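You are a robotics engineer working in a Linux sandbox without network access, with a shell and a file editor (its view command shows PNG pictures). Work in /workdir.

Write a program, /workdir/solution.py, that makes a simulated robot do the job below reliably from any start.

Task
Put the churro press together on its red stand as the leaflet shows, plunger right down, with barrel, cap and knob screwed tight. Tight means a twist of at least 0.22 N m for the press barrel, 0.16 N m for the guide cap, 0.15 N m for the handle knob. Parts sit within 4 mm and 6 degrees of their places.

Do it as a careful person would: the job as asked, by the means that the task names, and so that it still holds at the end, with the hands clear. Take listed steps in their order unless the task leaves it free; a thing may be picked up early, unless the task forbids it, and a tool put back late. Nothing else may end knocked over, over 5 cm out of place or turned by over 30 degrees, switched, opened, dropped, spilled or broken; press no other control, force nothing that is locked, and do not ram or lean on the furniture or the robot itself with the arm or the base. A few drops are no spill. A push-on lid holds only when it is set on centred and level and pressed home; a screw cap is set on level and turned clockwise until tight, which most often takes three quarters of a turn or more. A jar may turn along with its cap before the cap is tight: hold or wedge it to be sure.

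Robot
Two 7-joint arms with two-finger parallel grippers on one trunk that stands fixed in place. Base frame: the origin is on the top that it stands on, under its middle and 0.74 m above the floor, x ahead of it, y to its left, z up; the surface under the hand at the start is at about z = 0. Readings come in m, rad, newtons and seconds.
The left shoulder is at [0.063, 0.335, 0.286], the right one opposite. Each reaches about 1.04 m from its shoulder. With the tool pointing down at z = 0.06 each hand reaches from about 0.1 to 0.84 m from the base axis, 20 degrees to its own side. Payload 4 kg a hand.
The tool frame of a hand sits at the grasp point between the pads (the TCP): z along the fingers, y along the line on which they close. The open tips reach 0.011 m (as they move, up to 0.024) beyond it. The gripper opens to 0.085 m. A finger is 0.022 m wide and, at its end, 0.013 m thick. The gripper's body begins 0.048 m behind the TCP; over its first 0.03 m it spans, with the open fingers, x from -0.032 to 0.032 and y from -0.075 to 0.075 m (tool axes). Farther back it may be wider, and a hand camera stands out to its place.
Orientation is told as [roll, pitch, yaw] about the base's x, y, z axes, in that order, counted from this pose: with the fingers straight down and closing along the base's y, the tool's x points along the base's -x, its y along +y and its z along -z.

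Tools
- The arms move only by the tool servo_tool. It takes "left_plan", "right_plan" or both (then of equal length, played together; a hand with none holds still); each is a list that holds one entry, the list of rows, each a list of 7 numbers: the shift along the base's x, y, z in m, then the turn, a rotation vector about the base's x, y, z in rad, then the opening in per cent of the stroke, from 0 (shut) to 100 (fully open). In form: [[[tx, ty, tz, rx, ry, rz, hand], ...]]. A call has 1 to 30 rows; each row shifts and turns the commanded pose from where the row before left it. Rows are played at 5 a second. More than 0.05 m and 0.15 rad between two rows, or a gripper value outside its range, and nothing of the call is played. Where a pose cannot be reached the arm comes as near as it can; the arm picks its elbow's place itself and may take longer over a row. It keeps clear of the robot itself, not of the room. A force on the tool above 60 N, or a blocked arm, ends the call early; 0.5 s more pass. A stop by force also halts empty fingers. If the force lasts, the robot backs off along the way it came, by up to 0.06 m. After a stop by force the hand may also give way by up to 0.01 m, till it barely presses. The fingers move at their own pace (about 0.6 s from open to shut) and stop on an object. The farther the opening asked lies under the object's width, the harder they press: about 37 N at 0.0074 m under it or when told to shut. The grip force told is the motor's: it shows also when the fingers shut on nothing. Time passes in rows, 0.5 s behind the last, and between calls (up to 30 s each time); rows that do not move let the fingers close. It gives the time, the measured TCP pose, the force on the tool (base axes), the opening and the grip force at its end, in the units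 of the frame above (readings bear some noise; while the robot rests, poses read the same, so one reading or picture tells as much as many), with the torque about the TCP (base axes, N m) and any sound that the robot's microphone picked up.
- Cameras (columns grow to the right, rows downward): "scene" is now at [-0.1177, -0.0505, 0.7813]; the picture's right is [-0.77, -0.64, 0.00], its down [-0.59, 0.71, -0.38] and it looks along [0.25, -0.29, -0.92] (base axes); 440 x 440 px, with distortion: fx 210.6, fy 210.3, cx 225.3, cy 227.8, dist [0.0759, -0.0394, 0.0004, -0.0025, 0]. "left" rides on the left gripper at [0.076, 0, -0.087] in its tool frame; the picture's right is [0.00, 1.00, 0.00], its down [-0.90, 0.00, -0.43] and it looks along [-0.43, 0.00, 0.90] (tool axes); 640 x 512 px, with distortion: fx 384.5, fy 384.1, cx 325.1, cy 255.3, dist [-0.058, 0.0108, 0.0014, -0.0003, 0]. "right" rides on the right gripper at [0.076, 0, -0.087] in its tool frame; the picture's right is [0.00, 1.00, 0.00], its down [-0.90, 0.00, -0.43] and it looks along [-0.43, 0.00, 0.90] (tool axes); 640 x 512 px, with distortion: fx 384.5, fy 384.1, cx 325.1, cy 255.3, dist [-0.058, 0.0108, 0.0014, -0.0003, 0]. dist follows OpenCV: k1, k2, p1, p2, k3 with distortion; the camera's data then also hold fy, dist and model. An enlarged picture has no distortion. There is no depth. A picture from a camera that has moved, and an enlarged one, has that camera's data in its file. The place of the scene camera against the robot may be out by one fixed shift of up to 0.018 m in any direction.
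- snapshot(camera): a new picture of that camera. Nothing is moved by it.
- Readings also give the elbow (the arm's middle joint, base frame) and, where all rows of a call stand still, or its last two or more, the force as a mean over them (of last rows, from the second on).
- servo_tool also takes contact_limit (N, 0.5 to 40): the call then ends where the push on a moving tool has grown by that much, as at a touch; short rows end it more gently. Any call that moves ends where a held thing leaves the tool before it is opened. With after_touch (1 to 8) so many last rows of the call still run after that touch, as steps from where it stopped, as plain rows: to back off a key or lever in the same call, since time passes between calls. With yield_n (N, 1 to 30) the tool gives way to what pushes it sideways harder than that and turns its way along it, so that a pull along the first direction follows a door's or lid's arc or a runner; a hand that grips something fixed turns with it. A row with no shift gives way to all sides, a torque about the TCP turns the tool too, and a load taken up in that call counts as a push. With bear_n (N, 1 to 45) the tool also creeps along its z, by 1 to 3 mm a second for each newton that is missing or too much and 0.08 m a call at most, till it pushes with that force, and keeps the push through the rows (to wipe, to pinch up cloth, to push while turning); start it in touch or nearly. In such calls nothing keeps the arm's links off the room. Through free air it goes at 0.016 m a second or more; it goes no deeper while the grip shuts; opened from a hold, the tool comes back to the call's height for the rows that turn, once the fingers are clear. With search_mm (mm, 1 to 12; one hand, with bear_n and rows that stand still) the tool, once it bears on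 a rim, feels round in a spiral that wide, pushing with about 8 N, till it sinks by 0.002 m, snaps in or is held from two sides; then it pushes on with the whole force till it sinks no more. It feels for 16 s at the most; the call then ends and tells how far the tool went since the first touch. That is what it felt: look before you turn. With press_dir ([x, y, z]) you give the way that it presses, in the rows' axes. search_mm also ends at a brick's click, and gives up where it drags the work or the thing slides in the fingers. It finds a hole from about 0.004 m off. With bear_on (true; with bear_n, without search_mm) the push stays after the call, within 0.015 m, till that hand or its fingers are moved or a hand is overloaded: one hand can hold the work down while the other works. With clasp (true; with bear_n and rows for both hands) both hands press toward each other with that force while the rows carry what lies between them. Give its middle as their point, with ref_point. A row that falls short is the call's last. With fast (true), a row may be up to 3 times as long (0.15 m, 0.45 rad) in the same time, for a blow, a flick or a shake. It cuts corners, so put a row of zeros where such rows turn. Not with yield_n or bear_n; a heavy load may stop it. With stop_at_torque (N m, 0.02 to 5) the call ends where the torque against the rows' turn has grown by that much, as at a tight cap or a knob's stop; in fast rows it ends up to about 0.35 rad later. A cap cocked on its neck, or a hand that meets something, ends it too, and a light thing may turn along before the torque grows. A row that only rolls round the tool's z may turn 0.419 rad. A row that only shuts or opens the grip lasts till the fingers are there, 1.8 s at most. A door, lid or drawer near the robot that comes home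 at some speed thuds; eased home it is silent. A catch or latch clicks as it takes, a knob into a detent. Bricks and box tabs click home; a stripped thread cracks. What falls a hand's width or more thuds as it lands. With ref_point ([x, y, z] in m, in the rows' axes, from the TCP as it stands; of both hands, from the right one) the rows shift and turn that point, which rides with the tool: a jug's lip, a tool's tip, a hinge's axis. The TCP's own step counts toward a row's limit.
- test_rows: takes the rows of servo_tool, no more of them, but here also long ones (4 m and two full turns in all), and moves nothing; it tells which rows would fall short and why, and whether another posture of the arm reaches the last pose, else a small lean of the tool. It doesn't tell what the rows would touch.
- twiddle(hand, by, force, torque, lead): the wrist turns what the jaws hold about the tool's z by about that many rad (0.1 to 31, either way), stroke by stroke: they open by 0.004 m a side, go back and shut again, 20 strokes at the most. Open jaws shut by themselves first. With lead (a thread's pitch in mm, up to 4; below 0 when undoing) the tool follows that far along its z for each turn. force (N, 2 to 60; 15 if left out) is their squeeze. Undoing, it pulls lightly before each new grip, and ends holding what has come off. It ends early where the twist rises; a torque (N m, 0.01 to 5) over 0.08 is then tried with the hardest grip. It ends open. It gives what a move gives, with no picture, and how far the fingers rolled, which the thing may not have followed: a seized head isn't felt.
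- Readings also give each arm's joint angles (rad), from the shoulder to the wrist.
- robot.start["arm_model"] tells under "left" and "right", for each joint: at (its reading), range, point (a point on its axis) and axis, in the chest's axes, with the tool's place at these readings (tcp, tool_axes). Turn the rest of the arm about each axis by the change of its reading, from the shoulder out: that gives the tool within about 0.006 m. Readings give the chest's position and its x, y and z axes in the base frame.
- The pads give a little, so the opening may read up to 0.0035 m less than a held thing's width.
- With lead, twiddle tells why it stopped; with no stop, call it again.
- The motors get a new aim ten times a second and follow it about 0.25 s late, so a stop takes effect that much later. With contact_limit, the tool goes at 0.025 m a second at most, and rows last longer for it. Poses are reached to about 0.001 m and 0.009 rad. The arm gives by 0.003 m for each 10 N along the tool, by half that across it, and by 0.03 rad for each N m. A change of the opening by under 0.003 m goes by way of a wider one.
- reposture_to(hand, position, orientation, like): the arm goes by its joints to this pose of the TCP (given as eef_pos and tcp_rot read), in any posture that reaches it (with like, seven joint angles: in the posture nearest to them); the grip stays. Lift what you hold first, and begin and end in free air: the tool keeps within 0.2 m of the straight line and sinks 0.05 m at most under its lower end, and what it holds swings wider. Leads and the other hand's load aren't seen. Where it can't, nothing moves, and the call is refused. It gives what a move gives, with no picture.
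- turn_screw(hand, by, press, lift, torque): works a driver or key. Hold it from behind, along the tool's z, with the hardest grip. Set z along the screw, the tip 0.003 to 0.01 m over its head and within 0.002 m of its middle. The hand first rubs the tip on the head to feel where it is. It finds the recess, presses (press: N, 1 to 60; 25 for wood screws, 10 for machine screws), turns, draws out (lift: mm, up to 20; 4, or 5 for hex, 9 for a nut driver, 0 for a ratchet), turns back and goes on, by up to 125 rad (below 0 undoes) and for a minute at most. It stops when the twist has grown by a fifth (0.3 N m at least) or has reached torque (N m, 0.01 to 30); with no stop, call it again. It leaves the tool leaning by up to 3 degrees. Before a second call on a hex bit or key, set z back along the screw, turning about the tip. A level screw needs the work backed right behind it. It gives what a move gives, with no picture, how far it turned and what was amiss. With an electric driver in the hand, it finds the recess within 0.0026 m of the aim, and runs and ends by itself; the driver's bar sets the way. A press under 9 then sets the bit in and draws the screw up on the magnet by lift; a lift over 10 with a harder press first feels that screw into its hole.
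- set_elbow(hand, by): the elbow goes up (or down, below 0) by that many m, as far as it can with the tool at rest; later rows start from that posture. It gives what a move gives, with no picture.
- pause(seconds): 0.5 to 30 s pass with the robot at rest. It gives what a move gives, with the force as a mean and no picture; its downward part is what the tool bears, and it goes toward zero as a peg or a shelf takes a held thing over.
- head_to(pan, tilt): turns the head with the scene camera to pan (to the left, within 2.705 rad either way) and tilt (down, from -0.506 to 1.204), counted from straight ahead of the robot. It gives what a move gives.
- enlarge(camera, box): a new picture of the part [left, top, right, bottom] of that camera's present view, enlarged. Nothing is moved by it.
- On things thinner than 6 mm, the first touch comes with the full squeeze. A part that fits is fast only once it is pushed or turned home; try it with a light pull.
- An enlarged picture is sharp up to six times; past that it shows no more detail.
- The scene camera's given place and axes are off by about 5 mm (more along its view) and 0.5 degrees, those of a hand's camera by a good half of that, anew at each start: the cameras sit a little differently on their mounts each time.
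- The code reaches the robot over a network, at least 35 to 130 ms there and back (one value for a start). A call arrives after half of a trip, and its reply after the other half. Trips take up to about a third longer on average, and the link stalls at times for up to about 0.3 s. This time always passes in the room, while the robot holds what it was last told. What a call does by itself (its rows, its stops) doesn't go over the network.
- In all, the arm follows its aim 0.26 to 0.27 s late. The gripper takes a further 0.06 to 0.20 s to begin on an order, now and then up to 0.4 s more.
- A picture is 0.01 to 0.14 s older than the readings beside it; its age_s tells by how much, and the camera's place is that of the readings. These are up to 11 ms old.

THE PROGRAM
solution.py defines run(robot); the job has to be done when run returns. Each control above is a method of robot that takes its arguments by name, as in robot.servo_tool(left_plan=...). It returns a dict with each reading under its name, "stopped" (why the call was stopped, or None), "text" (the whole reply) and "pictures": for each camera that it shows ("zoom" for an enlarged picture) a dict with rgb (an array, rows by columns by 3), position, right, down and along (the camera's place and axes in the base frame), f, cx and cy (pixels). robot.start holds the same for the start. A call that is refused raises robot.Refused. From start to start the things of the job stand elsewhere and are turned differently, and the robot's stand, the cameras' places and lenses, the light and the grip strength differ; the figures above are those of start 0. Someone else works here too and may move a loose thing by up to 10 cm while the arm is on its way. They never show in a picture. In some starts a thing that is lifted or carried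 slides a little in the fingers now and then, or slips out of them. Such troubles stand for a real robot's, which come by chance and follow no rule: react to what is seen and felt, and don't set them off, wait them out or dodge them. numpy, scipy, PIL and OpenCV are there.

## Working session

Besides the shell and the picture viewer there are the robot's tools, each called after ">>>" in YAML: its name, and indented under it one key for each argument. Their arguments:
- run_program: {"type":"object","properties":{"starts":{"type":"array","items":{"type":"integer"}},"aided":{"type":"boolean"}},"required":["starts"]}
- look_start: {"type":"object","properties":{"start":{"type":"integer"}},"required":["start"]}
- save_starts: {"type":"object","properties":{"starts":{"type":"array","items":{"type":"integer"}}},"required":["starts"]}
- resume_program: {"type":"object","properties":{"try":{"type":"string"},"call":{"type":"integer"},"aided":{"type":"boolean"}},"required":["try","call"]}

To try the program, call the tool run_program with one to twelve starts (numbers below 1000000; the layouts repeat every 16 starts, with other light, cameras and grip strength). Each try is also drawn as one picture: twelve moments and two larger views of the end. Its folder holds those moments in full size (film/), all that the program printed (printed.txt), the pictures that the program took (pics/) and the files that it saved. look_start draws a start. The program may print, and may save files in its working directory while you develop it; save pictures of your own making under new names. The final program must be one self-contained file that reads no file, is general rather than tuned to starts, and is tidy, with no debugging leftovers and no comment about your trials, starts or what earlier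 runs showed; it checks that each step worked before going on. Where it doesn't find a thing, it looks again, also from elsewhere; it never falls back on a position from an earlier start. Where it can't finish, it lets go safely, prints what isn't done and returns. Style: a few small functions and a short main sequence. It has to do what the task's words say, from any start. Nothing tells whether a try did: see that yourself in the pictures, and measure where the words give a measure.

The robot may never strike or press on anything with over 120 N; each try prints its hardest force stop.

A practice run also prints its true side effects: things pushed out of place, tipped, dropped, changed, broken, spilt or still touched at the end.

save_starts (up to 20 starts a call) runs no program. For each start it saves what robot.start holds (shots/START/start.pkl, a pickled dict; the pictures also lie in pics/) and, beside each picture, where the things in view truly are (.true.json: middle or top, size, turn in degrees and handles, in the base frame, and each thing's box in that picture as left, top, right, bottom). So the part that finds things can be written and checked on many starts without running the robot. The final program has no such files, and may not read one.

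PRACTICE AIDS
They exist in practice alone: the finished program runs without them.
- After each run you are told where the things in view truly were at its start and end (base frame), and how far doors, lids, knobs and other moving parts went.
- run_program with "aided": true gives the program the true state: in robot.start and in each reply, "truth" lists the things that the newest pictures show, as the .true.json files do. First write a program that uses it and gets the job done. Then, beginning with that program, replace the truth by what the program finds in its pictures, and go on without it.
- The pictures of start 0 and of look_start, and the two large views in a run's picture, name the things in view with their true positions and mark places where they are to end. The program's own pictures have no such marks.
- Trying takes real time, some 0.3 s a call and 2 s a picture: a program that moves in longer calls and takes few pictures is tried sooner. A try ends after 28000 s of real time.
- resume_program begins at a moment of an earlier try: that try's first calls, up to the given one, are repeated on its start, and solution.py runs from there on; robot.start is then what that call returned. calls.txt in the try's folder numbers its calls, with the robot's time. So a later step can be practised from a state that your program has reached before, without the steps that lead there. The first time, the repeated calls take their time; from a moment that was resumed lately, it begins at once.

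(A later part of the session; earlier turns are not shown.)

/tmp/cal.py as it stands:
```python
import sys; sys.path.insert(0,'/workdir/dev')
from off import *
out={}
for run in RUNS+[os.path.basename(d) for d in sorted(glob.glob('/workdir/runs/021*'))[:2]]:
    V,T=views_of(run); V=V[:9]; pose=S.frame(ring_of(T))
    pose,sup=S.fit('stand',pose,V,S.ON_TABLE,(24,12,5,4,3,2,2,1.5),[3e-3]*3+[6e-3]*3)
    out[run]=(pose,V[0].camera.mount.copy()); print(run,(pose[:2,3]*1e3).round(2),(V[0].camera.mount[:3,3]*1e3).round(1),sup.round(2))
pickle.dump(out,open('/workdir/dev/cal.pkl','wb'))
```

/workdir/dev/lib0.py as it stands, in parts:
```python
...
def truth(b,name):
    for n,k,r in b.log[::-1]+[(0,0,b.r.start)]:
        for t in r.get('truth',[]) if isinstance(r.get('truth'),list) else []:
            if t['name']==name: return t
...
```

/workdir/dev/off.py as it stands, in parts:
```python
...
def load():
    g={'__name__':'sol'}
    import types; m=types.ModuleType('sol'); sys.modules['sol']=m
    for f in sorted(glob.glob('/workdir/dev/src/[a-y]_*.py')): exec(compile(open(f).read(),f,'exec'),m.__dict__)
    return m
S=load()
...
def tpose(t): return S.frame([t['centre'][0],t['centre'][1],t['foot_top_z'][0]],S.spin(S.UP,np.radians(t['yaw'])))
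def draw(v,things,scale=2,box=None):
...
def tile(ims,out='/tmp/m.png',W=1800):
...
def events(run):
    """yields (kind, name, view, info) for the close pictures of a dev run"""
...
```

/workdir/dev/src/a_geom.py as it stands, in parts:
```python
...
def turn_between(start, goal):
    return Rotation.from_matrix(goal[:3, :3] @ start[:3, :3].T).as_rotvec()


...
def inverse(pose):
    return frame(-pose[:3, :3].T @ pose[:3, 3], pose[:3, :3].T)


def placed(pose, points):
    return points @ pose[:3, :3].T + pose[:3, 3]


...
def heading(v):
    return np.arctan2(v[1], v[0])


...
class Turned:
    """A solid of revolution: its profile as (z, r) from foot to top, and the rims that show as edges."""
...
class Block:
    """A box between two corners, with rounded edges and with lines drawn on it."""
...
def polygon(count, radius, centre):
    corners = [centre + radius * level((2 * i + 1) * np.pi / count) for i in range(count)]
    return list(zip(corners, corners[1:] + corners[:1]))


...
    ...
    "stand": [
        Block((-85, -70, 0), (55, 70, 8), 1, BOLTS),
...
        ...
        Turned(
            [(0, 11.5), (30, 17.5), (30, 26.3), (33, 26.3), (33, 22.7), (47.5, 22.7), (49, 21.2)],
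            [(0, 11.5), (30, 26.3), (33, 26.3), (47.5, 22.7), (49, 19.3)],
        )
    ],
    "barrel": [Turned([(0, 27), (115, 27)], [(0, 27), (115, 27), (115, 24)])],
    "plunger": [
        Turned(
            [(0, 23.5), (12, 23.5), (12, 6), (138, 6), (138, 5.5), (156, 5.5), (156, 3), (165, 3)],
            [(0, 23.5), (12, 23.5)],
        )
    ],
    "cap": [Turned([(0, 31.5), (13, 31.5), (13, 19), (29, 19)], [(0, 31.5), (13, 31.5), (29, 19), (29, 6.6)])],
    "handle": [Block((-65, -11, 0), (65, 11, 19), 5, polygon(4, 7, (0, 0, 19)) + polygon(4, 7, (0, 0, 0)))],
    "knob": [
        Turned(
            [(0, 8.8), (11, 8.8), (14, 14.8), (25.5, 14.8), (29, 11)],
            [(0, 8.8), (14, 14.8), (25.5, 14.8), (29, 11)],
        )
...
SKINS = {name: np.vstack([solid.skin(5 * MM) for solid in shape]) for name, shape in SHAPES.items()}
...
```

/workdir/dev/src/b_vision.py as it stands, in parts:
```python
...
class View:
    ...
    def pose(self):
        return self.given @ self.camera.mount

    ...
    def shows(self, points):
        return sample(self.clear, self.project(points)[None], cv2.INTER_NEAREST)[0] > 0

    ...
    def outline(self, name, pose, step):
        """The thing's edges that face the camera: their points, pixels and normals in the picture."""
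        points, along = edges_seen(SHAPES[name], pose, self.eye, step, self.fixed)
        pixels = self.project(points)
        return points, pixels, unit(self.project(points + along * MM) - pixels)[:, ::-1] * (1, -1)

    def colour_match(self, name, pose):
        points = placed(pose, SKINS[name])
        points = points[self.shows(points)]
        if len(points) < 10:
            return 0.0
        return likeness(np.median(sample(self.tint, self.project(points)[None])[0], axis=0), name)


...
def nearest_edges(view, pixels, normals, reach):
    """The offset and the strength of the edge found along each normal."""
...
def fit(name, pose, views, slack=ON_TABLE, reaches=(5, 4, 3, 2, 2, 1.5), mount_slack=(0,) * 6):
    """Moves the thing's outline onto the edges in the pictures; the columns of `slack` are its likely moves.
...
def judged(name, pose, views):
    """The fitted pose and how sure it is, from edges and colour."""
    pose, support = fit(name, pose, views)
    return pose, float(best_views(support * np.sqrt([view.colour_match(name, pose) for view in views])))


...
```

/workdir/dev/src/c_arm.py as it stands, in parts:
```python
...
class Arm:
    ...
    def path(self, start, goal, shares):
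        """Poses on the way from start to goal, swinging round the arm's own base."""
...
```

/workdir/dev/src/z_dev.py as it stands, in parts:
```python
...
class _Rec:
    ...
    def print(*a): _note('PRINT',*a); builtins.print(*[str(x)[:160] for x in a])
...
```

```bash
cd /workdir; python3 - <<'E'
p='/workdir/dev/src/a_geom.py'; s=open(p).read()
s=s.replace("Block((-85, -70, 0), (55, 70, 8), 1, BOLTS)","Block((-84.5, -69.5, 0), (54.5, 69.5, 8), 1, BOLTS)")
s=s.replace("[(0, 11.5), (30, 26.3), (33, 26.3), (47.5, 22.7), (49, 19.3)]","[(0, 11.3), (30.2, 26.4), (33.2, 26.5), (47.6, 22.8), (49.4, 19.3)]")
s=s.replace("[(0, 11.5), (30, 17.5), (30, 26.3), (33, 26.3), (33, 22.7), (47.5, 22.7), (49, 21.2)]","[(0, 11.3), (30, 17.4), (30, 26.4), (33, 26.4), (33, 22.8), (47.6, 22.8), (49, 21.2)]")
s=s.replace("[(0, 27), (115, 27), (115, 24)]","[(0, 27), (115, 27.2), (114.2, 24)]").replace("Turned([(0, 27), (115, 27)],","Turned([(0, 27), (114.2, 27)],")
s=s.replace("[(0, 23.5), (12, 23.5), (12, 6),","[(1, 23), (3, 23.4), (11, 23.4), (11, 6),").replace("[(0, 23.5), (12, 23.5)],","[(1, 23), (11, 23.4)],")
s=s.replace("Turned([(0, 31.5), (13, 31.5), (13, 19), (29, 19)], [(0, 31.5), (13, 31.5), (29, 19), (29, 6.6)])","Turned([(0, 31.4), (12, 31.4), (12, 19), (28.4, 19)], [(0, 31.4), (12, 31.5), (28.4, 19), (29.2, 6.4)])")
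s=s.replace("polygon(4, 7, (0, 0, 19)) + polygon(4, 7, (0, 0, 0))","polygon(4, 6.7, (0, 0, 18.9)) + polygon(4, 6.7, (0, 0, 0))")
s=s.replace("[(0, 8.8), (11, 8.8), (14, 14.8), (25.5, 14.8), (29, 11)]","[(0, 8.8), (11, 8.8), (14, 14.7), (25, 14.8), (29, 10.7)]").replace("[(0, 8.8), (14, 14.8), (25.5, 14.8), (29, 11)]","[(0, 8.8), (14, 14.7), (25, 14.8), (29, 10.7)]")
open(p,'w').write(s)
E
python3 /tmp/cal.py | tail -4; python3 /tmp/dims.py nozzle barrel plunger cap handle knob | grep -v sig
cat > /tmp/t11.py <<'E'
import sys; sys.path.insert(0,'/workdir/dev')
from off import *
np.set_printoptions(precision=1,suppress=True,linewidth=170)
cal=pickle.load(open('/workdir/dev/cal.pkl','rb'))
for run in [r for r in cal if r>'021']:
    E,st=events(run); E[0][2].camera.mount=cal[run][1]; prev=None
    for k,n,v,r in E[9:]:
        if k=='hold':
            t=v.truth[n]; pose=v.tool@r['before']; axes=v.tool[:3,:3]
            swing=np.cross(axes.T,pose[:3,3]-v.tool[:3,3]).T
            slack=np.block([[axes,swing],[np.zeros((3,3)),axes]])*(0.002,0.0005,0.002,0.01,0.05,0.01)
            p,s=S.fit(n,pose,[v],slack,(12,6,5,4,3,2,2,2)); h=S.inverse(v.tool)@p
            if t['foot_top_z'][0]<.001:
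                q,s2=S.judged(n,tpose(t),[prev]); q2,s3=S.fit(n,q,[v])
                print(run,n.ljust(8),'hover',round(s2,2),q[:2,3]*1e3,'ontable',q2[:2,3]*1e3,'free',p[:3,3]*1e3,np.degrees(p[:2,2]),s.round(2),'truth',t['centre'],t['yaw'],round(np.degrees(S.heading(q[:3,0])),1)); h0=h
            else: print('        change',(h-h0)[:3,3]*1e3,np.degrees(S.turn_between(h0,h)),s.round(2))
        prev=v
E
python3 /tmp/t11.py
```

```text
020_start46 [ 208.42 -300.75] [0.8 1.8 1.2] [0.59 0.71 0.73 0.72 0.74 0.65 0.72 0.77 0.73]
020_start47 [ 208.34 -300.35] [-3.3 -2.3 -1.2] [0.49 0.57 0.75 0.71 0.77 0.68 0.74 0.78 0.74]
021_start48 [ 207.7  -300.25] [ 2.6  0.4 -2.9] [0.46 0.57 0.72 0.73 0.74 0.68 0.74 0.78 0.75]
021_start52 [ 158.2  -549.06] [-2.5 -0.9 -2.5] [0.68 0.73 0.75 0.66 0.51 0.43 0.77 0.75 0.75]
nozzle 11 rims [[0.59, 11.26], [30.65, 26.4], [33.59, 26.41], [47.86, 22.75], [49.45, 19.24]] sides [-0.1   0.   -0.11  0.   -0.03  0.  ] 
barrel 21 rims [[-0.11, 26.95], [115.11, 27.06], [113.89, 23.93]] sides [-0.03] 
plunger 19 rims [[1.98, 23.02], [11.21, 23.35]] sides [ 0.   -0.15  0.   -0.06  0.    0.05  0.   -0.01] 
cap 20 rims [[0.25, 31.26], [12.06, 31.42], [28.35, 18.95], [29.26, 6.36]] sides [-0.11  0.   -0.02] 
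handle half x, half y, z, hole z, hole half [-0.22 -0.1   0.28 -0.44 -0.1 ] [0.05 0.01 0.08 0.12 0.03] 0.5993764832970464
knob 19 rims [[0.36, 8.88], [14.37, 14.67], [25.22, 14.71], [29.38, 10.68]] sides [-0.05  0.   -0.1   0.1 ] 
021_start48 nozzle   hover 0.67 [ 187.7 -552.2] ontable [ 188.1 -551.9] free [ 187.5 -551.7   -0.6] [0.2 0.2] [0.7] truth [0.188, -0.551, 0.025] -80.0 -80.0
        change [-0.5  0.  -0. ] [ 0.1  0.1 -0. ] [0.6]
021_start48 barrel   hover 0.54 [ 122.4 -451. ] ontable [ 122.4 -450.8] free [ 122.4 -451.1    0. ] [0.  0.2] [0.5] truth [0.122, -0.451, 0.058] 87.0 87.0
        change [-0.   0.3  0.4] [-0.1 -0.2  0. ] [0.6]
021_start48 plunger  hover 0.63 [172.4 -94.1] ontable [172.7 -94. ] free [172.6 -94.   -0.4] [-0.1 -0.3] [0.6] truth [0.173, -0.093, 0.083] -79.0 -79.0
        change [ 0.5  0.3 -0.2] [-0.1  0.5  0. ] [0.7]
        change [ -0.4   0.8 -97.5] [ -0.4  -0.4 -29.7] [0.7]
        change [ -0.7   0.6 -97. ] [ -0.3  -0.6 -29.7] [0.7]
021_start48 handle   hover 0.24 [ 320.9 -342.8] ontable [ 320.6 -342.7] free [ 320.4 -342.6   -0.8] [ 0.5 -0.5] [0.7] truth [0.321, -0.343, 0.01] 135.0 135.6
        change [-0.3  0.2 -0.5] [ 0.   0.3 -0. ] [0.7]
021_start48 knob     hover 0.49 [208.3 -16.9] ontable [208.7 -17. ] free [208.5 -16.8   0.3] [ 0.4 -0.3] [0.5] truth [0.209, -0.016, 0.015] -11.0 -11.0
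        change [0.  0.4 0.8] [-0.1  0.4 -0. ] [0.5]
021_start52 nozzle   hover 0.66 [ 139.9 -702.5] ontable [ 140.1 -703. ] free [ 140.  -702.6   -0.1] [ 0.2 -0.4] [0.6] truth [0.14, -0.704, 0.025] -50.0 -50.1
        change [ 0.3 -0.7 -0. ] [ 0.1 -0.  -0. ] [0.6]
021_start52 barrel   hover 0.49 [  36.9 -734. ] ontable [  37.4 -733.7] free [  37.4 -733.9    0.2] [0.1 0. ] [0.6] truth [0.037, -0.735, 0.058] 175.0 175.2
        change [ 0.2  0.2 -0.1] [-0.1 -0.   0. ] [0.6]
021_start52 plunger  hover 0.61 [  24.7 -438.3] ontable [  24.9 -438.8] free [  24.7 -439.     0.5] [0.2 0.2] [0.7] truth [0.025, -0.439, 0.083] -18.0 -18.0
        change [ 0.4 -0.4 -0. ] [ 0.1  0.8 -0.1] [0.7]
021_start52 cap      hover 0.7 [ 235.2 -374.9] ontable [ 235.1 -374.5] free [ 234.9 -374.5   -0.2] [ 0.3 -0. ] [0.7] truth [0.235, -0.375, 0.015] 93.0 93.0
        change [-0.4  0.1 -0.1] [-0.1  0.   0. ] [0.7]
021_start52 handle   hover 0.29 [ 287.4 -547.5] ontable [ 288.1 -548.1] free [ 288.7 -548.    -0.5] [-0.2 -0.5] [0.6] truth [0.288, -0.549, 0.01] -92.0 -91.4
        change [ 0.9 -0.1 -0.7] [0.2 0.2 0. ] [0.7]
```

```bash
cd /workdir; cat > /tmp/t12.py <<'E'
import sys; sys.path.insert(0,'/workdir/dev')
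from off import *
np.set_printoptions(precision=2,suppress=True,linewidth=170)
cal=pickle.load(open('/workdir/dev/cal.pkl','rb')); ims=[]
for run in [r for r in cal if r>'021']:
    E,st=events(run); E[0][2].camera.mount=cal[run][1]; prev=None
    for k,n,v,r in E:
        t=v.truth.get('handle')
        if t and k=='look' and t['foot_top_z'][0]<.001 and v.shows(S.placed(tpose(t),S.SKINS['handle'])).mean()>.6:
            p,s=S.fit('handle',tpose(t),[v]); c=v.colour_match('handle',p); print(run,v.i,round(v.tool[2,3],2),s,round(c,2))
            if v.i>240 and len(ims)<8:
                P,px,nr=v.outline('handle',p,0.002); o,pw=S.nearest_edges(v,px,nr,2); print('    power',np.percentile(pw,[10,30,50,70,90]),'off',np.percentile(abs(o),[30,50,70,90]))
                g=np.sqrt((v.slopes[0]**2+v.slopes[1]**2).sum(-1)); v.rgb=np.dstack([np.clip(g*20,0,255).astype(np.uint8)]*3); ims.append(draw(v,[('handle',p)],3.5 if v.tool[2,3]>.3 else 1.5,450))
tile(ims)
E
python3 /tmp/t12.py
```

```text
021_start48 12 0.4 [0.64] 0.98
021_start48 15 0.4 [0.75] 0.96
021_start48 18 0.4 [0.76] 0.96
021_start48 25 0.23 [0.69] 0.92
021_start48 28 0.23 [0.65] 0.95
021_start48 31 0.23 [0.49] 0.96
021_start48 36 0.4 [0.54] 0.98
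021_start48 71 0.4 [0.56] 0.98
021_start48 145 0.4 [0.52] 0.77
021_start48 149 0.2 [0.68] 0.97
021_start48 182 0.4 [0.72] 0.98
021_start48 249 0.4 [0.75] 0.96
    power [18.08 19.48 21.72 23.88 37.73] off [0.06 0.14 0.27 0.61]
021_start48 253 0.1 [0.72] 1.0
    power [18.55 21.44 23.65 25.35 51.49] off [0.21 0.34 0.47 0.81]
021_start48 258 0.4 [0.75] 0.96
    power [16.94 18.48 20.14 22.25 39.57] off [0.08 0.17 0.34 0.57]
021_start48 262 0.1 [0.73] 0.98
    power [16.52 20.15 21.35 23.27 50.86] off [0.13 0.26 0.4  0.7 ]
021_start48 267 0.4 [0.77] 0.95
    power [18.22 20.02 22.57 25.56 43.13] off [0.09 0.17 0.25 0.56]
021_start48 271 0.1 [0.71] 0.94
    power [14.96 18.96 20.13 21.39 46.85] off [0.16 0.3  0.45 0.82]
021_start52 6 0.4 [0.61] 0.95
021_start52 9 0.4 [0.61] 0.98
021_start52 12 0.4 [0.46] 0.97
021_start52 15 0.4 [0.44] 0.99
021_start52 28 0.23 [0.63] 0.98
021_start52 31 0.23 [0.73] 0.98
021_start52 36 0.4 [0.58] 0.92
021_start52 135 0.4 [0.47] 0.81
021_start52 169 0.4 [0.48] 0.95
021_start52 248 0.4 [0.47] 0.98
    power [14.38 17.66 19.09 24.21 26.4 ] off [0.27 0.7  1.93 2.3 ]
021_start52 252 0.1 [0.71] 0.93
    power [13.21 14.53 15.85 24.63 44.19] off [0.1  0.19 0.34 0.73]
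021_start52 257 0.4 [0.47] 0.97
021_start52 261 0.1 [0.71] 0.95
```

View /tmp/m.png

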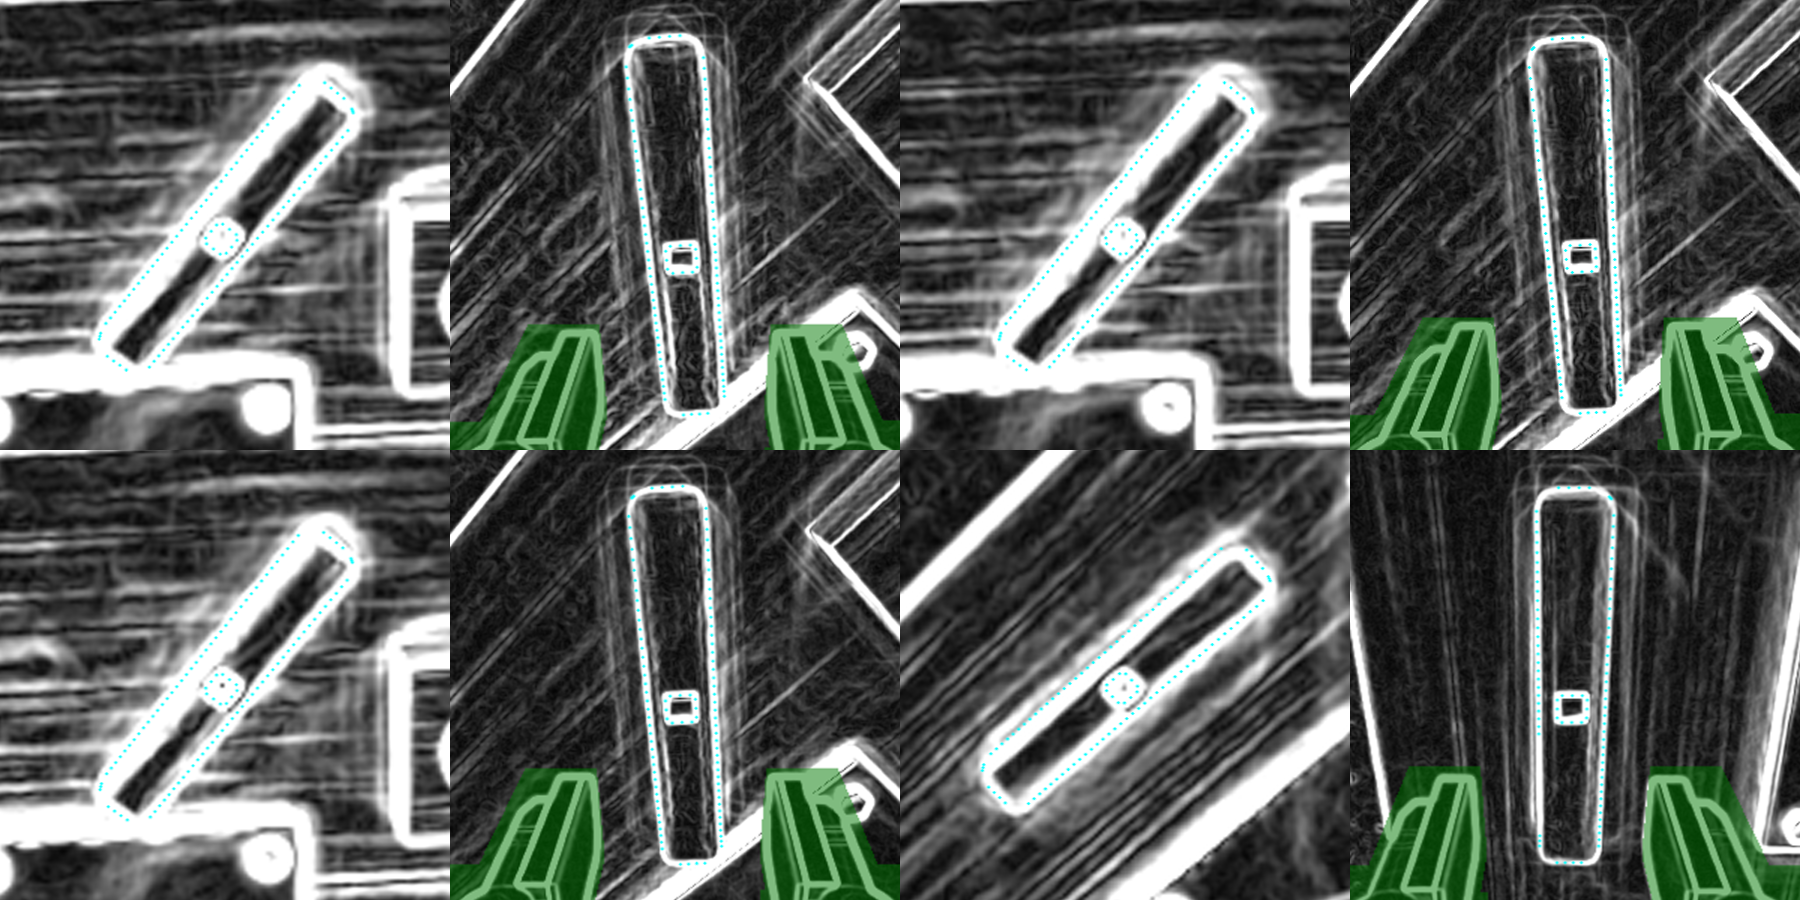

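```bash
cd /workdir; ls; ls dev dev/src runs; wc -l dev/src/*; cat dev/build.sh; cat dev/src/a_geom.py
```

```text
dev
pics
runs
shots
solution.py
start0
dev:
build.sh
cal.pkl
kin.py
last.sh
lib0.py
meas.py
mont.py
notes.sh
off.py
src

dev/src:
a_geom.py
b_vision.py
c_arm.py
d_bench.py
e_job.py
z_dev.py

runs:
002_start1
003_start2
004_start3
005_start13
006_start13
007_start5
008_start5
009_start5
010_start12
011_start12
012_start12
013_start12
014_start12
015_start12
016_start12
017_start12
018_start16
018_start17
018_start18
018_start21
018_start22
018_start28
019_start33
020_start35
020_start36
020_start37
020_start38
020_start39
020_start40
020_start41
020_start42
020_start43
020_start45
020_start46
020_start47
021_start48
021_start52
021_start54
  246 dev/src/a_geom.py
  269 dev/src/b_vision.py
  138 dev/src/c_arm.py
  162 dev/src/d_bench.py
  276 dev/src/e_job.py
   64 dev/src/z_dev.py
 1155 total
#!/bin/bash
cd /workdir/dev/src
if [ "$1" = final ]; then cat [a-y]_*.py > /workdir/solution.py; else cat [a-z]_*.py > /workdir/solution.py; fi
python3 -m py_compile /workdir/solution.py && wc -l /workdir/solution.py; rm -rf /workdir/__pycache__
"""Assembles the churro press on its stand: nozzle, barrel, plunger, cap, handle, knob.

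The nearer arm finds the parts by fitting their outlines to hand-camera pictures, and sets each
one on the stand's axis by touch. The other hand blocks the handle while the knob is tightened.
"""
import itertools
from dataclasses import dataclass

import cv2
import numpy as np
from scipy import ndimage
from scipy.linalg import block_diag
from scipy.spatial.transform import Rotation

MM = 0.001
X, Y, UP = np.eye(3)


class Failed(Exception):
    """A step did not work; the message says what was seen or felt."""


# ---------------------------------------------------------------- frames


def spin(axis, angle):
    return cv2.Rodrigues(np.asarray(axis, float) * angle)[0]


def turn_between(start, goal):
    return Rotation.from_matrix(goal[:3, :3] @ start[:3, :3].T).as_rotvec()


def frame(place=(0, 0, 0), axes=np.eye(3)):
    pose = np.eye(4)
    pose[:3, :3], pose[:3, 3] = axes, place
    return pose


def inverse(pose):
    return frame(-pose[:3, :3].T @ pose[:3, 3], pose[:3, :3].T)


def placed(pose, points):
    return points @ pose[:3, :3].T + pose[:3, 3]


def shifted(pose, shift):
    return frame(pose[:3, 3] + shift, pose[:3, :3])


def turned(pose, axes, about):
    return frame(about + axes @ (pose[:3, 3] - about), axes @ pose[:3, :3])


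def unit(v):
    return v / (np.linalg.norm(v, axis=-1, keepdims=True) + 1e-12)


def level(angle):
    return np.array([np.cos(angle), np.sin(angle), 0.0])


def heading(v):
    return np.arctan2(v[1], v[0])


def wrap(angle, period=2 * np.pi):
    return (angle + period / 2) % period - period / 2


def tilt(pose):
    return np.arccos(np.clip(pose[2, 2], -1, 1))


# ---------------------------------------------------------------- shapes (sizes in mm)


def strokes(starts, ends, step):
    """Points and directions along straight lines."""
    points, along = [np.zeros((0, 3))], [np.zeros((0, 3))]
    for a, b in zip(starts, ends):
        count = int(np.linalg.norm(b - a) / step + 0.6)
        points.append(a + np.outer((np.arange(count) + 0.5) / max(count, 1), b - a))
        along.append(np.tile(unit(b - a), (count, 1)))
    return np.vstack(points), np.vstack(along)


class Turned:
    """A solid of revolution: its profile as (z, r) from foot to top, and the rims that show as edges."""

    def __init__(self, profile, rims=(), sides=True):
        self.z, self.r = np.array(profile).T * MM
        self.rims, self.sides = np.array(rims).reshape(-1, 2) * MM, sides

    def holds(self, points, skin):
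        z, r = points[..., 2], np.hypot(points[..., 0], points[..., 1])
        return (z > self.z[0] + skin) & (z < self.z[-1] - skin) & (r < np.interp(z, self.z, self.r) - skin)

    def distance(self, points):
        z, r = points[..., 2, None], np.hypot(points[..., 0], points[..., 1])[..., None]
        over = np.maximum(self.z[:-1] - z, z - self.z[1:])
        out = r - np.maximum(self.r[:-1], self.r[1:])
        gap = np.hypot(np.maximum(over, 0), np.maximum(out, 0)) + np.minimum(np.maximum(over, out), 0)
        return gap.min(-1)

    def edges(self, eye, step):
        starts, ends = [], []
        for z0, z1, r0, r1 in zip(self.z, self.z[1:], self.r, self.r[1:]):
            if self.sides and z1 - z0 > 2 * MM:
                cosine = (r0 + (r1 - r0) / (z1 - z0) * (eye[2] - z0)) / (np.hypot(eye[0], eye[1]) + 1e-9)
                for side in (-1, 1) if abs(cosine) < 1 else ():
                    out = level(heading(eye) + side * np.arccos(cosine))
                    starts.append(r0 * out + z0 * UP)
                    ends.append(r1 * out + z1 * UP)
        found = [strokes(starts, ends, step)]
        for z, r in self.rims:
            a = np.linspace(0, 2 * np.pi, max(int(2 * np.pi * r / step), 8), endpoint=False)
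            found.append((np.c_[r * np.cos(a), r * np.sin(a), z + 0 * a], np.c_[-np.sin(a), np.cos(a), 0 * a]))
        return [np.vstack(part) for part in zip(*found)]

    def skin(self, step):
        rings = [(z, np.interp(z, self.z, self.r)) for z in np.arange(self.z[0], self.z[-1], 2 * step)]
        return Turned([(0, 0), (1, 0)], np.array(rings + list(zip(self.z, self.r))) / MM, False).edges(UP, step)[0]


class Block:
    """A box between two corners, with rounded edges and with lines drawn on it."""

    def __init__(self, low, high, rounding=0.0, lines=(), sides=True):
        low, high = np.array(low) * MM, np.array(high) * MM
        self.middle, self.half, self.rounding = (low + high) / 2, (high - low) / 2, rounding * MM
        self.lines, self.sides = np.array(lines).reshape(-1, 2, 3) * MM, sides
        self.corners = self.middle + self.half * np.array(list(itertools.product((-1, 1), repeat=3)))

    def holds(self, points, skin):
        return self.distance(points) < -skin

    def distance(self, points):
        over = np.abs(points - self.middle) - self.half + self.rounding
        return np.linalg.norm(np.maximum(over, 0), axis=-1) + np.minimum(over.max(-1), 0) - self.rounding

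    def edges(self, eye, step):
        core, eye = self.half - self.rounding, eye - self.middle
        starts, ends = list(self.lines[:, 0]), list(self.lines[:, 1])
        for i, a, b in itertools.product(range(3), (-1, 1), (-1, 1)) if self.sides else ():
            j, k = (i + 1) % 3, (i + 2) % 3
            if (a * eye[j] > core[j]) != (b * eye[k] > core[k]):
                centre, out, half = np.zeros((3, 3))
                centre[j], centre[k], half[i] = a * core[j], b * core[k], core[i]
                out[j], out[k] = a * abs(eye[k] - centre[k]), b * abs(eye[j] - centre[j])
                centre += self.middle + self.rounding * unit(out)
                starts.append(centre - half)
                ends.append(centre + half)
        return strokes(starts, ends, step)

    def skin(self, step):
        ticks = [np.linspace(-h, h, int(np.ceil(2 * h / step)) + 1) for h in self.half]
        grid = np.stack(np.meshgrid(*ticks), -1).reshape(-1, 3)
        return self.middle + grid[(np.abs(grid) > self.half - 1e-6).any(1)]


def polygon(count, radius, centre):
    corners = [centre + radius * level((2 * i + 1) * np.pi / count) for i in range(count)]
    return list(zip(corners, corners[1:] + corners[:1]))


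BOLTS = sum((polygon(12, 6.2, (x, y, 12.1)) for x in (-71, 41) for y in (-56, 56)), [])
SHAPES = {
    "stand": [
        Block((-84.5, -69.5, 0), (54.5, 69.5, 8), 1, BOLTS),
        Turned([(72, 37), (87, 37), (87, 34.2), (96, 34.2)], [(96, 34.15)], sides=False),
        Block((-80, -19, 72), (-30, 19, 87), sides=False),
        Block((-80, -19, 7), (-56, 19, 87), sides=False),
    ],
    "nozzle": [
        Turned(
            [(0, 11.3), (30, 17.4), (30, 26.4), (33, 26.4), (33, 22.8), (47.6, 22.8), (49, 21.2)],
            [(0, 11.3), (30.2, 26.4), (33.2, 26.5), (47.6, 22.8), (49.4, 19.3)],
        )
    ],
    "barrel": [Turned([(0, 27), (114.2, 27)], [(0, 27), (115, 27.2), (114.2, 24)])],
    "plunger": [
        Turned(
            [(1, 23), (3, 23.4), (11, 23.4), (11, 6), (138, 6), (138, 5.5), (156, 5.5), (156, 3), (165, 3)],
            [(1, 23), (11, 23.4)],
        )
    ],
    "cap": [Turned([(0, 31.4), (12, 31.4), (12, 19), (28.4, 19)], [(0, 31.4), (12, 31.5), (28.4, 19), (29.2, 6.4)])],
    "handle": [Block((-65, -11, 0), (65, 11, 19), 5, polygon(4, 6.7, (0, 0, 18.9)) + polygon(4, 6.7, (0, 0, 0)))],
    "knob": [
        Turned(
            [(0, 8.8), (11, 8.8), (14, 14.7), (25, 14.8), (29, 10.7)],
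            [(0, 8.8), (14, 14.7), (25, 14.8), (29, 10.7)],
        )
    ],
    "rest": [Block((-34, -34, 0), (34, 34, 34), 0.5, polygon(4, 48, (0, 0, 34))), Turned([(0, 18), (34, 18)], [(34, 18)], False)],
    "arm base": [Turned([(0, 52), (700, 52)])],
}
SKINS = {name: np.vstack([solid.skin(5 * MM) for solid in shape]) for name, shape in SHAPES.items()}
RAY_STEPS = np.geomspace(1.0, 170, 16) * MM


def edges_seen(shape, pose, eye, step, others):
    """Points and directions of the edges that neither the shape itself nor the others hide from the eye."""
    edges = [solid.edges(placed(inverse(pose), eye), step) for solid in shape]
    points, along = (np.vstack(part) for part in zip(*edges))
    points, along = placed(pose, points), along @ pose[:3, :3].T
    rays, seen = points[:, None] + unit(eye - points)[:, None] * RAY_STEPS[:, None], np.ones(len(points), bool)
    for solids, place in [(shape, pose), *others]:
        local = placed(inverse(place), rays)
        seen &= ~np.any([solid.holds(local, 0.2 * MM).any(1) for solid in solids], axis=0)
    return points[seen], along[seen]


def distance(shape, pose, points):
    local = placed(inverse(pose), points)
    return np.min([solid.distance(local) for solid in shape], axis=0)


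def reach_of_tips(width):
    """How far the fingertips stand beyond the grasp point at this opening."""
    return 0.011 + 0.93 * (np.sqrt(0.0571**2 - (width / 2 - 0.0049) ** 2) - 0.043)


def hand_shape(width):
    """The gripper in its tool frame; the two finger ends come first."""
    w, tip = width / MM / 2, reach_of_tips(width) / MM
    sided = [
        ((-11, w, tip - 38), (11, w + 13, tip)),
        ((-15, w + 2, tip - 55), (15, w + 30, tip - 36)),
        ((-19, w * 0.6 + 1, tip - 72), (19, w + 16, tip - 46)),
        ((-14, 58, -92), (14, 75, -31)),
    ]
    blocks = [
        Block((low[0], min(s * low[1], s * high[1]), low[2]), (high[0], max(s * low[1], s * high[1]), high[2]))
        for low, high in sided
        for s in (1, -1)
    ]
    return blocks + [
        Block((-19, -36, -100), (19, 36, -47)),
        Block((-55, -16, -118), (96, 16, -82)),
        Block((30, -47, -165), (78, 47, -140)),
        Turned([(-330, 39), (-100, 39)]),
    ]
```

```bash
cd /workdir; cat dev/src/b_vision.py
```

```text
# ---------------------------------------------------------------- pictures

# Colours against the table's wood, with their spreads: log(red/green), log(green/blue), log(brightness).
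TINTS = {
    "wood": ((0, 0, -0.15), (0.04, 0.06, 0.5)),
    "floor": ((0.03, -0.2, -0.85), (0.07, 0.08, 0.4)),
    "stand": ((0.52, -0.27, -0.48), (0.3, 0.15, 0.5)),
    "nozzle": ((0.12, 0.46, -0.62), (0.15, 0.3, 0.6)),
    "barrel": ((-0.03, -0.13, -0.24), (0.12, 0.15, 0.5)),
    "plunger": ((-0.07, -0.19, -0.12), (0.12, 0.15, 0.5)),
    "cap": ((0.5, -0.15, -0.46), (0.3, 0.15, 0.5)),
    "handle": ((0.09, 0.12, -0.14), (0.06, 0.08, 0.4)),
    "knob": ((-0.03, -0.14, -0.85), (0.15, 0.2, 0.4)),
    "rest": ((0.11, 0.12, -0.2), (0.06, 0.08, 0.5)),
}
WOOD = unit(np.array([0.71, 0.57, 0.39]))
CONTRAST = 2.4 * np.eye(3) - 1.6 * np.outer(WOOD, WOOD)  # stresses changes of colour over shadows on the wood


def likeness(tint, name):
    middle, spread = np.float32(TINTS[name])
    return np.exp(-0.5 * (((tint - middle) / spread) ** 2).sum(-1))


def sample(image, pixels, mode=cv2.INTER_LINEAR):
    return cv2.remap(image, np.ascontiguousarray(pixels, np.float32), None, mode)


class Camera:
    """What is learnt about a hand camera: the correction of its given pose, and how it shows the wood."""

    def __init__(self):
        self.mount, self.wood = np.eye(4), None


class View:
    """One undistorted hand-camera picture; `fixed` lists the (shape, pose) pairs that may hide things."""

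    def __init__(self, picture, tool, width, camera, fixed=()):
        self.lens = np.array([[picture["f"], 0, picture["cx"]], [0, picture.get("fy", picture["f"]), picture["cy"]], UP])
        bend = np.array(picture.get("dist", [0.0] * 5))
        self.rgb = cv2.undistort(np.ascontiguousarray(picture["rgb"]), self.lens, bend)
        axes = np.array([picture["right"], picture["down"], picture["along"]]).T
        self.given = frame(picture["position"], Rotation.from_matrix(axes).as_matrix())
        self.tool, self.camera, self.fixed = tool, camera, fixed
        self.clear = self.beside_fingers(width)
        self.tint = self.tint_against_wood()
        self.slopes, self.field = self.slopes_at(0.7), self.edge_field(1.0, 6.0)

    @property
    def pose(self):
        return self.given @ self.camera.mount

    @property
    def eye(self):
        return self.pose[:3, 3]

    def project(self, points):
        local = placed(inverse(self.pose), points)
        return (local / np.maximum(local[..., 2:], 0.01)) @ self.lens[:2].T

    def shows(self, points):
        return sample(self.clear, self.project(points)[None], cv2.INTER_NEAREST)[0] > 0

    def beside_fingers(self, width):
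        clear = np.zeros(self.rgb.shape[:2], np.uint8)
        clear[2:-2, 2:-2] = 1
        for block in hand_shape(width)[:9]:
            corners = self.project(placed(self.tool, block.corners)).round().astype(np.int32)
            cv2.fillConvexPoly(clear, cv2.convexHull(corners), 0)
        return cv2.erode(clear, np.ones((9, 9), np.uint8))

    def tint_against_wood(self):
        logs = np.log(cv2.blur(self.rgb, (3, 3)).astype(np.float32) + 8)
        tint = np.dstack([logs[..., 0] - logs[..., 1], logs[..., 1] - logs[..., 2], logs.mean(-1)])
        if self.camera.wood is None:
            woody = (np.abs(tint - (0.25, 0.45, 5.0)) < (0.17, 0.22, 0.7)).all(-1)
            self.camera.wood = np.median(tint[woody], axis=0) if woody.mean() > 0.05 else None
        return tint - (np.float32([0.23, 0.39, 4.9]) if self.camera.wood is None else self.camera.wood)

    def slopes_at(self, blur):
        smooth = cv2.GaussianBlur(cv2.transform(self.rgb.astype(np.float32), CONTRAST), (0, 0), blur)
        return cv2.Scharr(smooth, -1, 1, 0, scale=1 / 32), cv2.Scharr(smooth, -1, 0, 1, scale=1 / 32)

    def edge_field(self, blur, faint):
        """Each pixel's edge direction as a doubled angle, of length 0 (plain) to 1 (sharp edge)."""
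        gx, gy = self.slopes_at(blur)
        xx, xy, yy = (np.einsum("ijk,ijk->ij", a, b) for a, b in ((gx, gx), (gx, gy), (gy, gy)))
        field = np.dstack([xx - yy, 2 * xy]) * (self.clear / (xx + yy + faint**2))[..., None]
        return cv2.GaussianBlur(field.astype(np.float32), (0, 0), 0.8)

    def outline(self, name, pose, step):
        """The thing's edges that face the camera: their points, pixels and normals in the picture."""
        points, along = edges_seen(SHAPES[name], pose, self.eye, step, self.fixed)
        pixels = self.project(points)
        return points, pixels, unit(self.project(points + along * MM) - pixels)[:, ::-1] * (1, -1)

    def colour_match(self, name, pose):
        points = placed(pose, SKINS[name])
        points = points[self.shows(points)]
        if len(points) < 10:
            return 0.0
        return likeness(np.median(sample(self.tint, self.project(points)[None])[0], axis=0), name)


# ---------------------------------------------------------------- fitting outlines to pictures

ON_TABLE = np.diag([0.01, 0.01, 0, 0, 0, 0.2])


def doubled(normals):
    nx, ny = normals.T
    return np.c_[nx * nx - ny * ny, 2 * nx * ny].astype(np.float32).ravel()


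def nearest_edges(view, pixels, normals, reach):
    """The offset and the strength of the edge found along each normal."""
    offsets = np.arange(-reach - 1, reach + 1.01, 0.5)
    gx, gy = (sample(slope, pixels[:, None] + offsets[:, None] * normals[:, None]) for slope in view.slopes)
    nx, ny = normals.T[..., None, None]
    power = np.linalg.norm(gx * nx + gy * ny, axis=-1)
    askew = np.linalg.norm(gy * nx - gx * ny, axis=-1)[:, 1:-1]
    before, here, after = power[:, :-2], power[:, 1:-1], power[:, 2:]
    peaks = here * ((here >= before) & (here > after) & (askew < 0.5 * here + 0.5))
    merit = peaks / (peaks + 25) * np.exp(-0.5 * (offsets[1:-1] / (0.7 * reach)) ** 2)
    best = np.arange(len(pixels)), merit.argmax(1)
    between = 0.25 * (before - after)[best] / np.minimum((before + after - 2 * here)[best], -1e-6)
    return offsets[1:-1][best[1]] + np.clip(between, -0.5, 0.5), peaks[best]


def slid_edges(view, pixels, normals, reach):
    """The offsets along the normals for the shift and scale that suit the whole outline best."""
    ticks, field = np.linspace(-reach, reach, 25), view.edge_field(reach / 12, 120 / reach)
    shifts = np.stack(np.meshgrid(ticks, ticks), -1).reshape(-1, 1, 2)
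    moves = np.vstack([shifts + growth * (pixels - pixels.mean(0)) for growth in (-0.04, -0.02, 0, 0.02, 0.04)])
    few = slice(None, None, 1 + len(pixels) // 120)
    scores = sample(field, pixels[few] + moves[:, few]).reshape(len(moves), -1) @ doubled(normals[few])
    best = moves[(scores * np.exp(-0.2 * (moves[:, few] ** 2).sum(2).mean(1) / reach**2)).argmax()]
    return (normals * best).sum(1)


def edge_equations(view, name, pose, reach):
    """Equations for a small move of the thing (6) and of the camera on its mount (6), and the edges' support."""
    step = max(MM, np.linalg.norm(view.eye - pose[:3, 3]) * 0.008)
    points, pixels, normals = view.outline(name, pose, step)
    clear = view.shows(points) if len(points) else np.zeros(0, bool)
    if clear.sum() < 10:
        return np.zeros((0, 12)), np.zeros(0), np.zeros(0), 0.0
    points, pixels, normals = points[clear], pixels[clear], normals[clear]
    if reach > 8:
        offsets = slid_edges(view, pixels, normals, reach)
        firm = weights = np.full(len(points), 0.5)
    else:
        offsets, power = nearest_edges(view, pixels, normals, reach)
        firm = power**2 / (power**2 + 5.0**2)
        weights = firm / (1 + (offsets / (0.35 * reach)) ** 2) ** 2
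    local = placed(inverse(view.pose), points)
    pull = np.c_[normals, -(normals * local[:, :2]).sum(1) / local[:, 2]] * view.lens[0, 0] / local[:, 2:]
    push = pull @ view.pose[:3, :3].T
    rows = np.c_[push, np.cross(points - pose[:3, 3], push), -pull, -np.cross(local, pull)]
    return rows, offsets, weights, firm @ np.exp(-0.5 * offsets**2) / (len(points) + 0.2 * len(clear))


def nudged(pose, move):
    return frame(pose[:3, 3] + move[:3], spin(move[3:], 1.0) @ pose[:3, :3])


def fit(name, pose, views, slack=ON_TABLE, reaches=(5, 4, 3, 2, 2, 1.5), mount_slack=(0,) * 6):
    """Moves the thing's outline onto the edges in the pictures; the columns of `slack` are its likely moves.

    With `mount_slack` the camera's mount is corrected as well. Returns the pose and each picture's support.
    """
    basis, camera = block_diag(slack, np.diag(mount_slack)), views[0].camera
    total = np.zeros(basis.shape[1])
    for reach in reaches:
        parts = [edge_equations(view, name, pose, reach) for view in views]
        rows, offsets, weights = (np.concatenate([part[i] for part in parts]) for i in range(3))
        rows = rows @ basis
        move = np.linalg.solve(rows.T * weights @ rows + np.eye(len(total)), rows.T * weights @ offsets - total)
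        total += move
        pose = nudged(pose, basis[:6] @ move)
        camera.mount = camera.mount @ nudged(np.eye(4), basis[6:] @ move)
    return pose, np.array([part[3] for part in parts])


# ---------------------------------------------------------------- finding things on the table

TILE, CELL = 0.096, 0.004
TICKS = np.arange(-TILE / 2, TILE / 2 - 1e-6, CELL, dtype=np.float32)


def best_views(scores):
    """One score from several pictures: a thing has to show in two or three of them."""
    weights = np.array([1.0, 1.0, 0.5])[: len(scores)]
    return np.tensordot(weights / weights.sum(), -np.sort(-np.asarray(scores), axis=0)[: len(weights)], 1)


def tile_scores(name, pose, view):
    """How well the outline lies on edges, for each small shift of the pose along the table."""
    if (np.abs(view.project(pose[:3, 3]) - view.lens[:2, 2]) > (380, 320)).any():
        return np.zeros((len(TICKS), len(TICKS)))
    points, pixels, normals = view.outline(name, pose, 0.007)
    if len(points) < 10:
        return np.zeros((len(TICKS), len(TICKS)))
    dx, dy = (np.float32(view.project(points + d) - view.project(points - d)) / 0.06 for d in (X * 0.03, Y * 0.03))
    grid = (np.float32(pixels) + TICKS[:, None, None] * dx)[:, None] + TICKS[:, None, None] * dy
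    found = sample(view.field, grid.reshape(-1, len(points), 2)).reshape(len(TICKS), len(TICKS), -1)
    return found @ doubled(normals) / len(points)


def coloured_tiles(name, views, centre, radius):
    """The middles of those squares of table round the centre where the thing's colour shows."""
    count = np.ceil(radius / TILE - 0.5)
    steps = np.arange(-count, count + 1) * TILE
    tiles = np.array([(centre[0] + x, centre[1] + y, 0) for x in steps for y in steps])
    cells = np.array([(x, y, 0.015) for x in TICKS[::2] for y in TICKS[::2]])
    maps = [cv2.blur(likeness(view.tint, name) * view.clear, (7, 7)) for view in views]
    shown = best_views([sample(m, view.project(tiles[:, None] + cells)) for m, view in zip(maps, views)])
    return tiles[shown.max(1) > 0.35]


def candidates(name, attitudes, views, tiles, count=5):
    """The likeliest poses in the tiles, for the given attitudes (poses over the origin)."""
    found, chosen = [], []
    for tile, attitude in itertools.product(tiles, attitudes):
        scores = best_views([tile_scores(name, shifted(attitude, tile), view) for view in views])
        i, j = np.unravel_index(scores.argmax(), scores.shape)
        found.append((scores[i, j], shifted(attitude, tile + (TICKS[i], TICKS[j], 0))))
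    for _, pose in sorted(found, key=lambda item: -item[0]):
        apart = [(np.abs(pose - other)[:3] @ (0.03, 0.03, 0.03, 1)).max() for other in chosen]
        if len(chosen) < count and min(apart, default=1) > 0.015:
            chosen.append(pose)
    return chosen


def judged(name, pose, views):
    """The fitted pose and how sure it is, from edges and colour."""
    pose, support = fit(name, pose, views)
    return pose, float(best_views(support * np.sqrt([view.colour_match(name, pose) for view in views])))


def standing(name):
    """The attitudes in which a thing stands on its foot."""
    turns = {"stand": range(0, 90, 15), "handle": range(0, 180, 10), "rest": range(0, 90, 15)}.get(name, [0])
    return [frame(axes=spin(UP, np.radians(turn))) for turn in turns]


def find(name, views, centre, radius, attitudes):
    poses = candidates(name, attitudes, views, coloured_tiles(name, views, centre, radius))
    return max((judged(name, pose, views) for pose in poses), key=lambda item: item[1], default=(None, 0.0))


def clutter(views, known, centre):
    """Points on whatever else stands on the table: the space through which no picture shows wood or floor."""
    ticks = np.arange(-0.4, 0.4, 0.01), np.arange(-0.55, 0.55, 0.01), np.arange(0.005, 0.28, 0.015)
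    grid = np.stack(np.meshgrid(*ticks, indexing="ij"), -1) + centre * (1, 1, 0)
    seen, empty = np.zeros(grid.shape[:3]), np.zeros(grid.shape[:3], bool)
    for view in views:
        bare = np.maximum(likeness(view.tint, "wood"), likeness(view.tint, "floor")) > 0.4
        bare = cv2.erode(np.uint8(bare) * view.clear, np.ones((5, 5), np.uint8))
        pixels = view.project(grid.reshape(len(grid), -1, 3))
        seen += sample(view.clear, pixels, cv2.INTER_NEAREST).reshape(seen.shape)
        empty |= sample(bare, pixels, cv2.INTER_NEAREST).reshape(seen.shape) > 0
    solid = ~empty & (seen > 0)
    solid[..., 0] &= (seen[..., 0] > 1) & (np.min([distance(*thing, grid[:, :, 0]) for thing in known], 0) > 0.025)
    solid[..., 0] = ndimage.binary_opening(solid[..., 0], np.ones((3, 3)))
    solid = np.logical_and.accumulate(solid, axis=2)
    return grid[solid & ~ndimage.binary_erosion(solid, border_value=1)]
```

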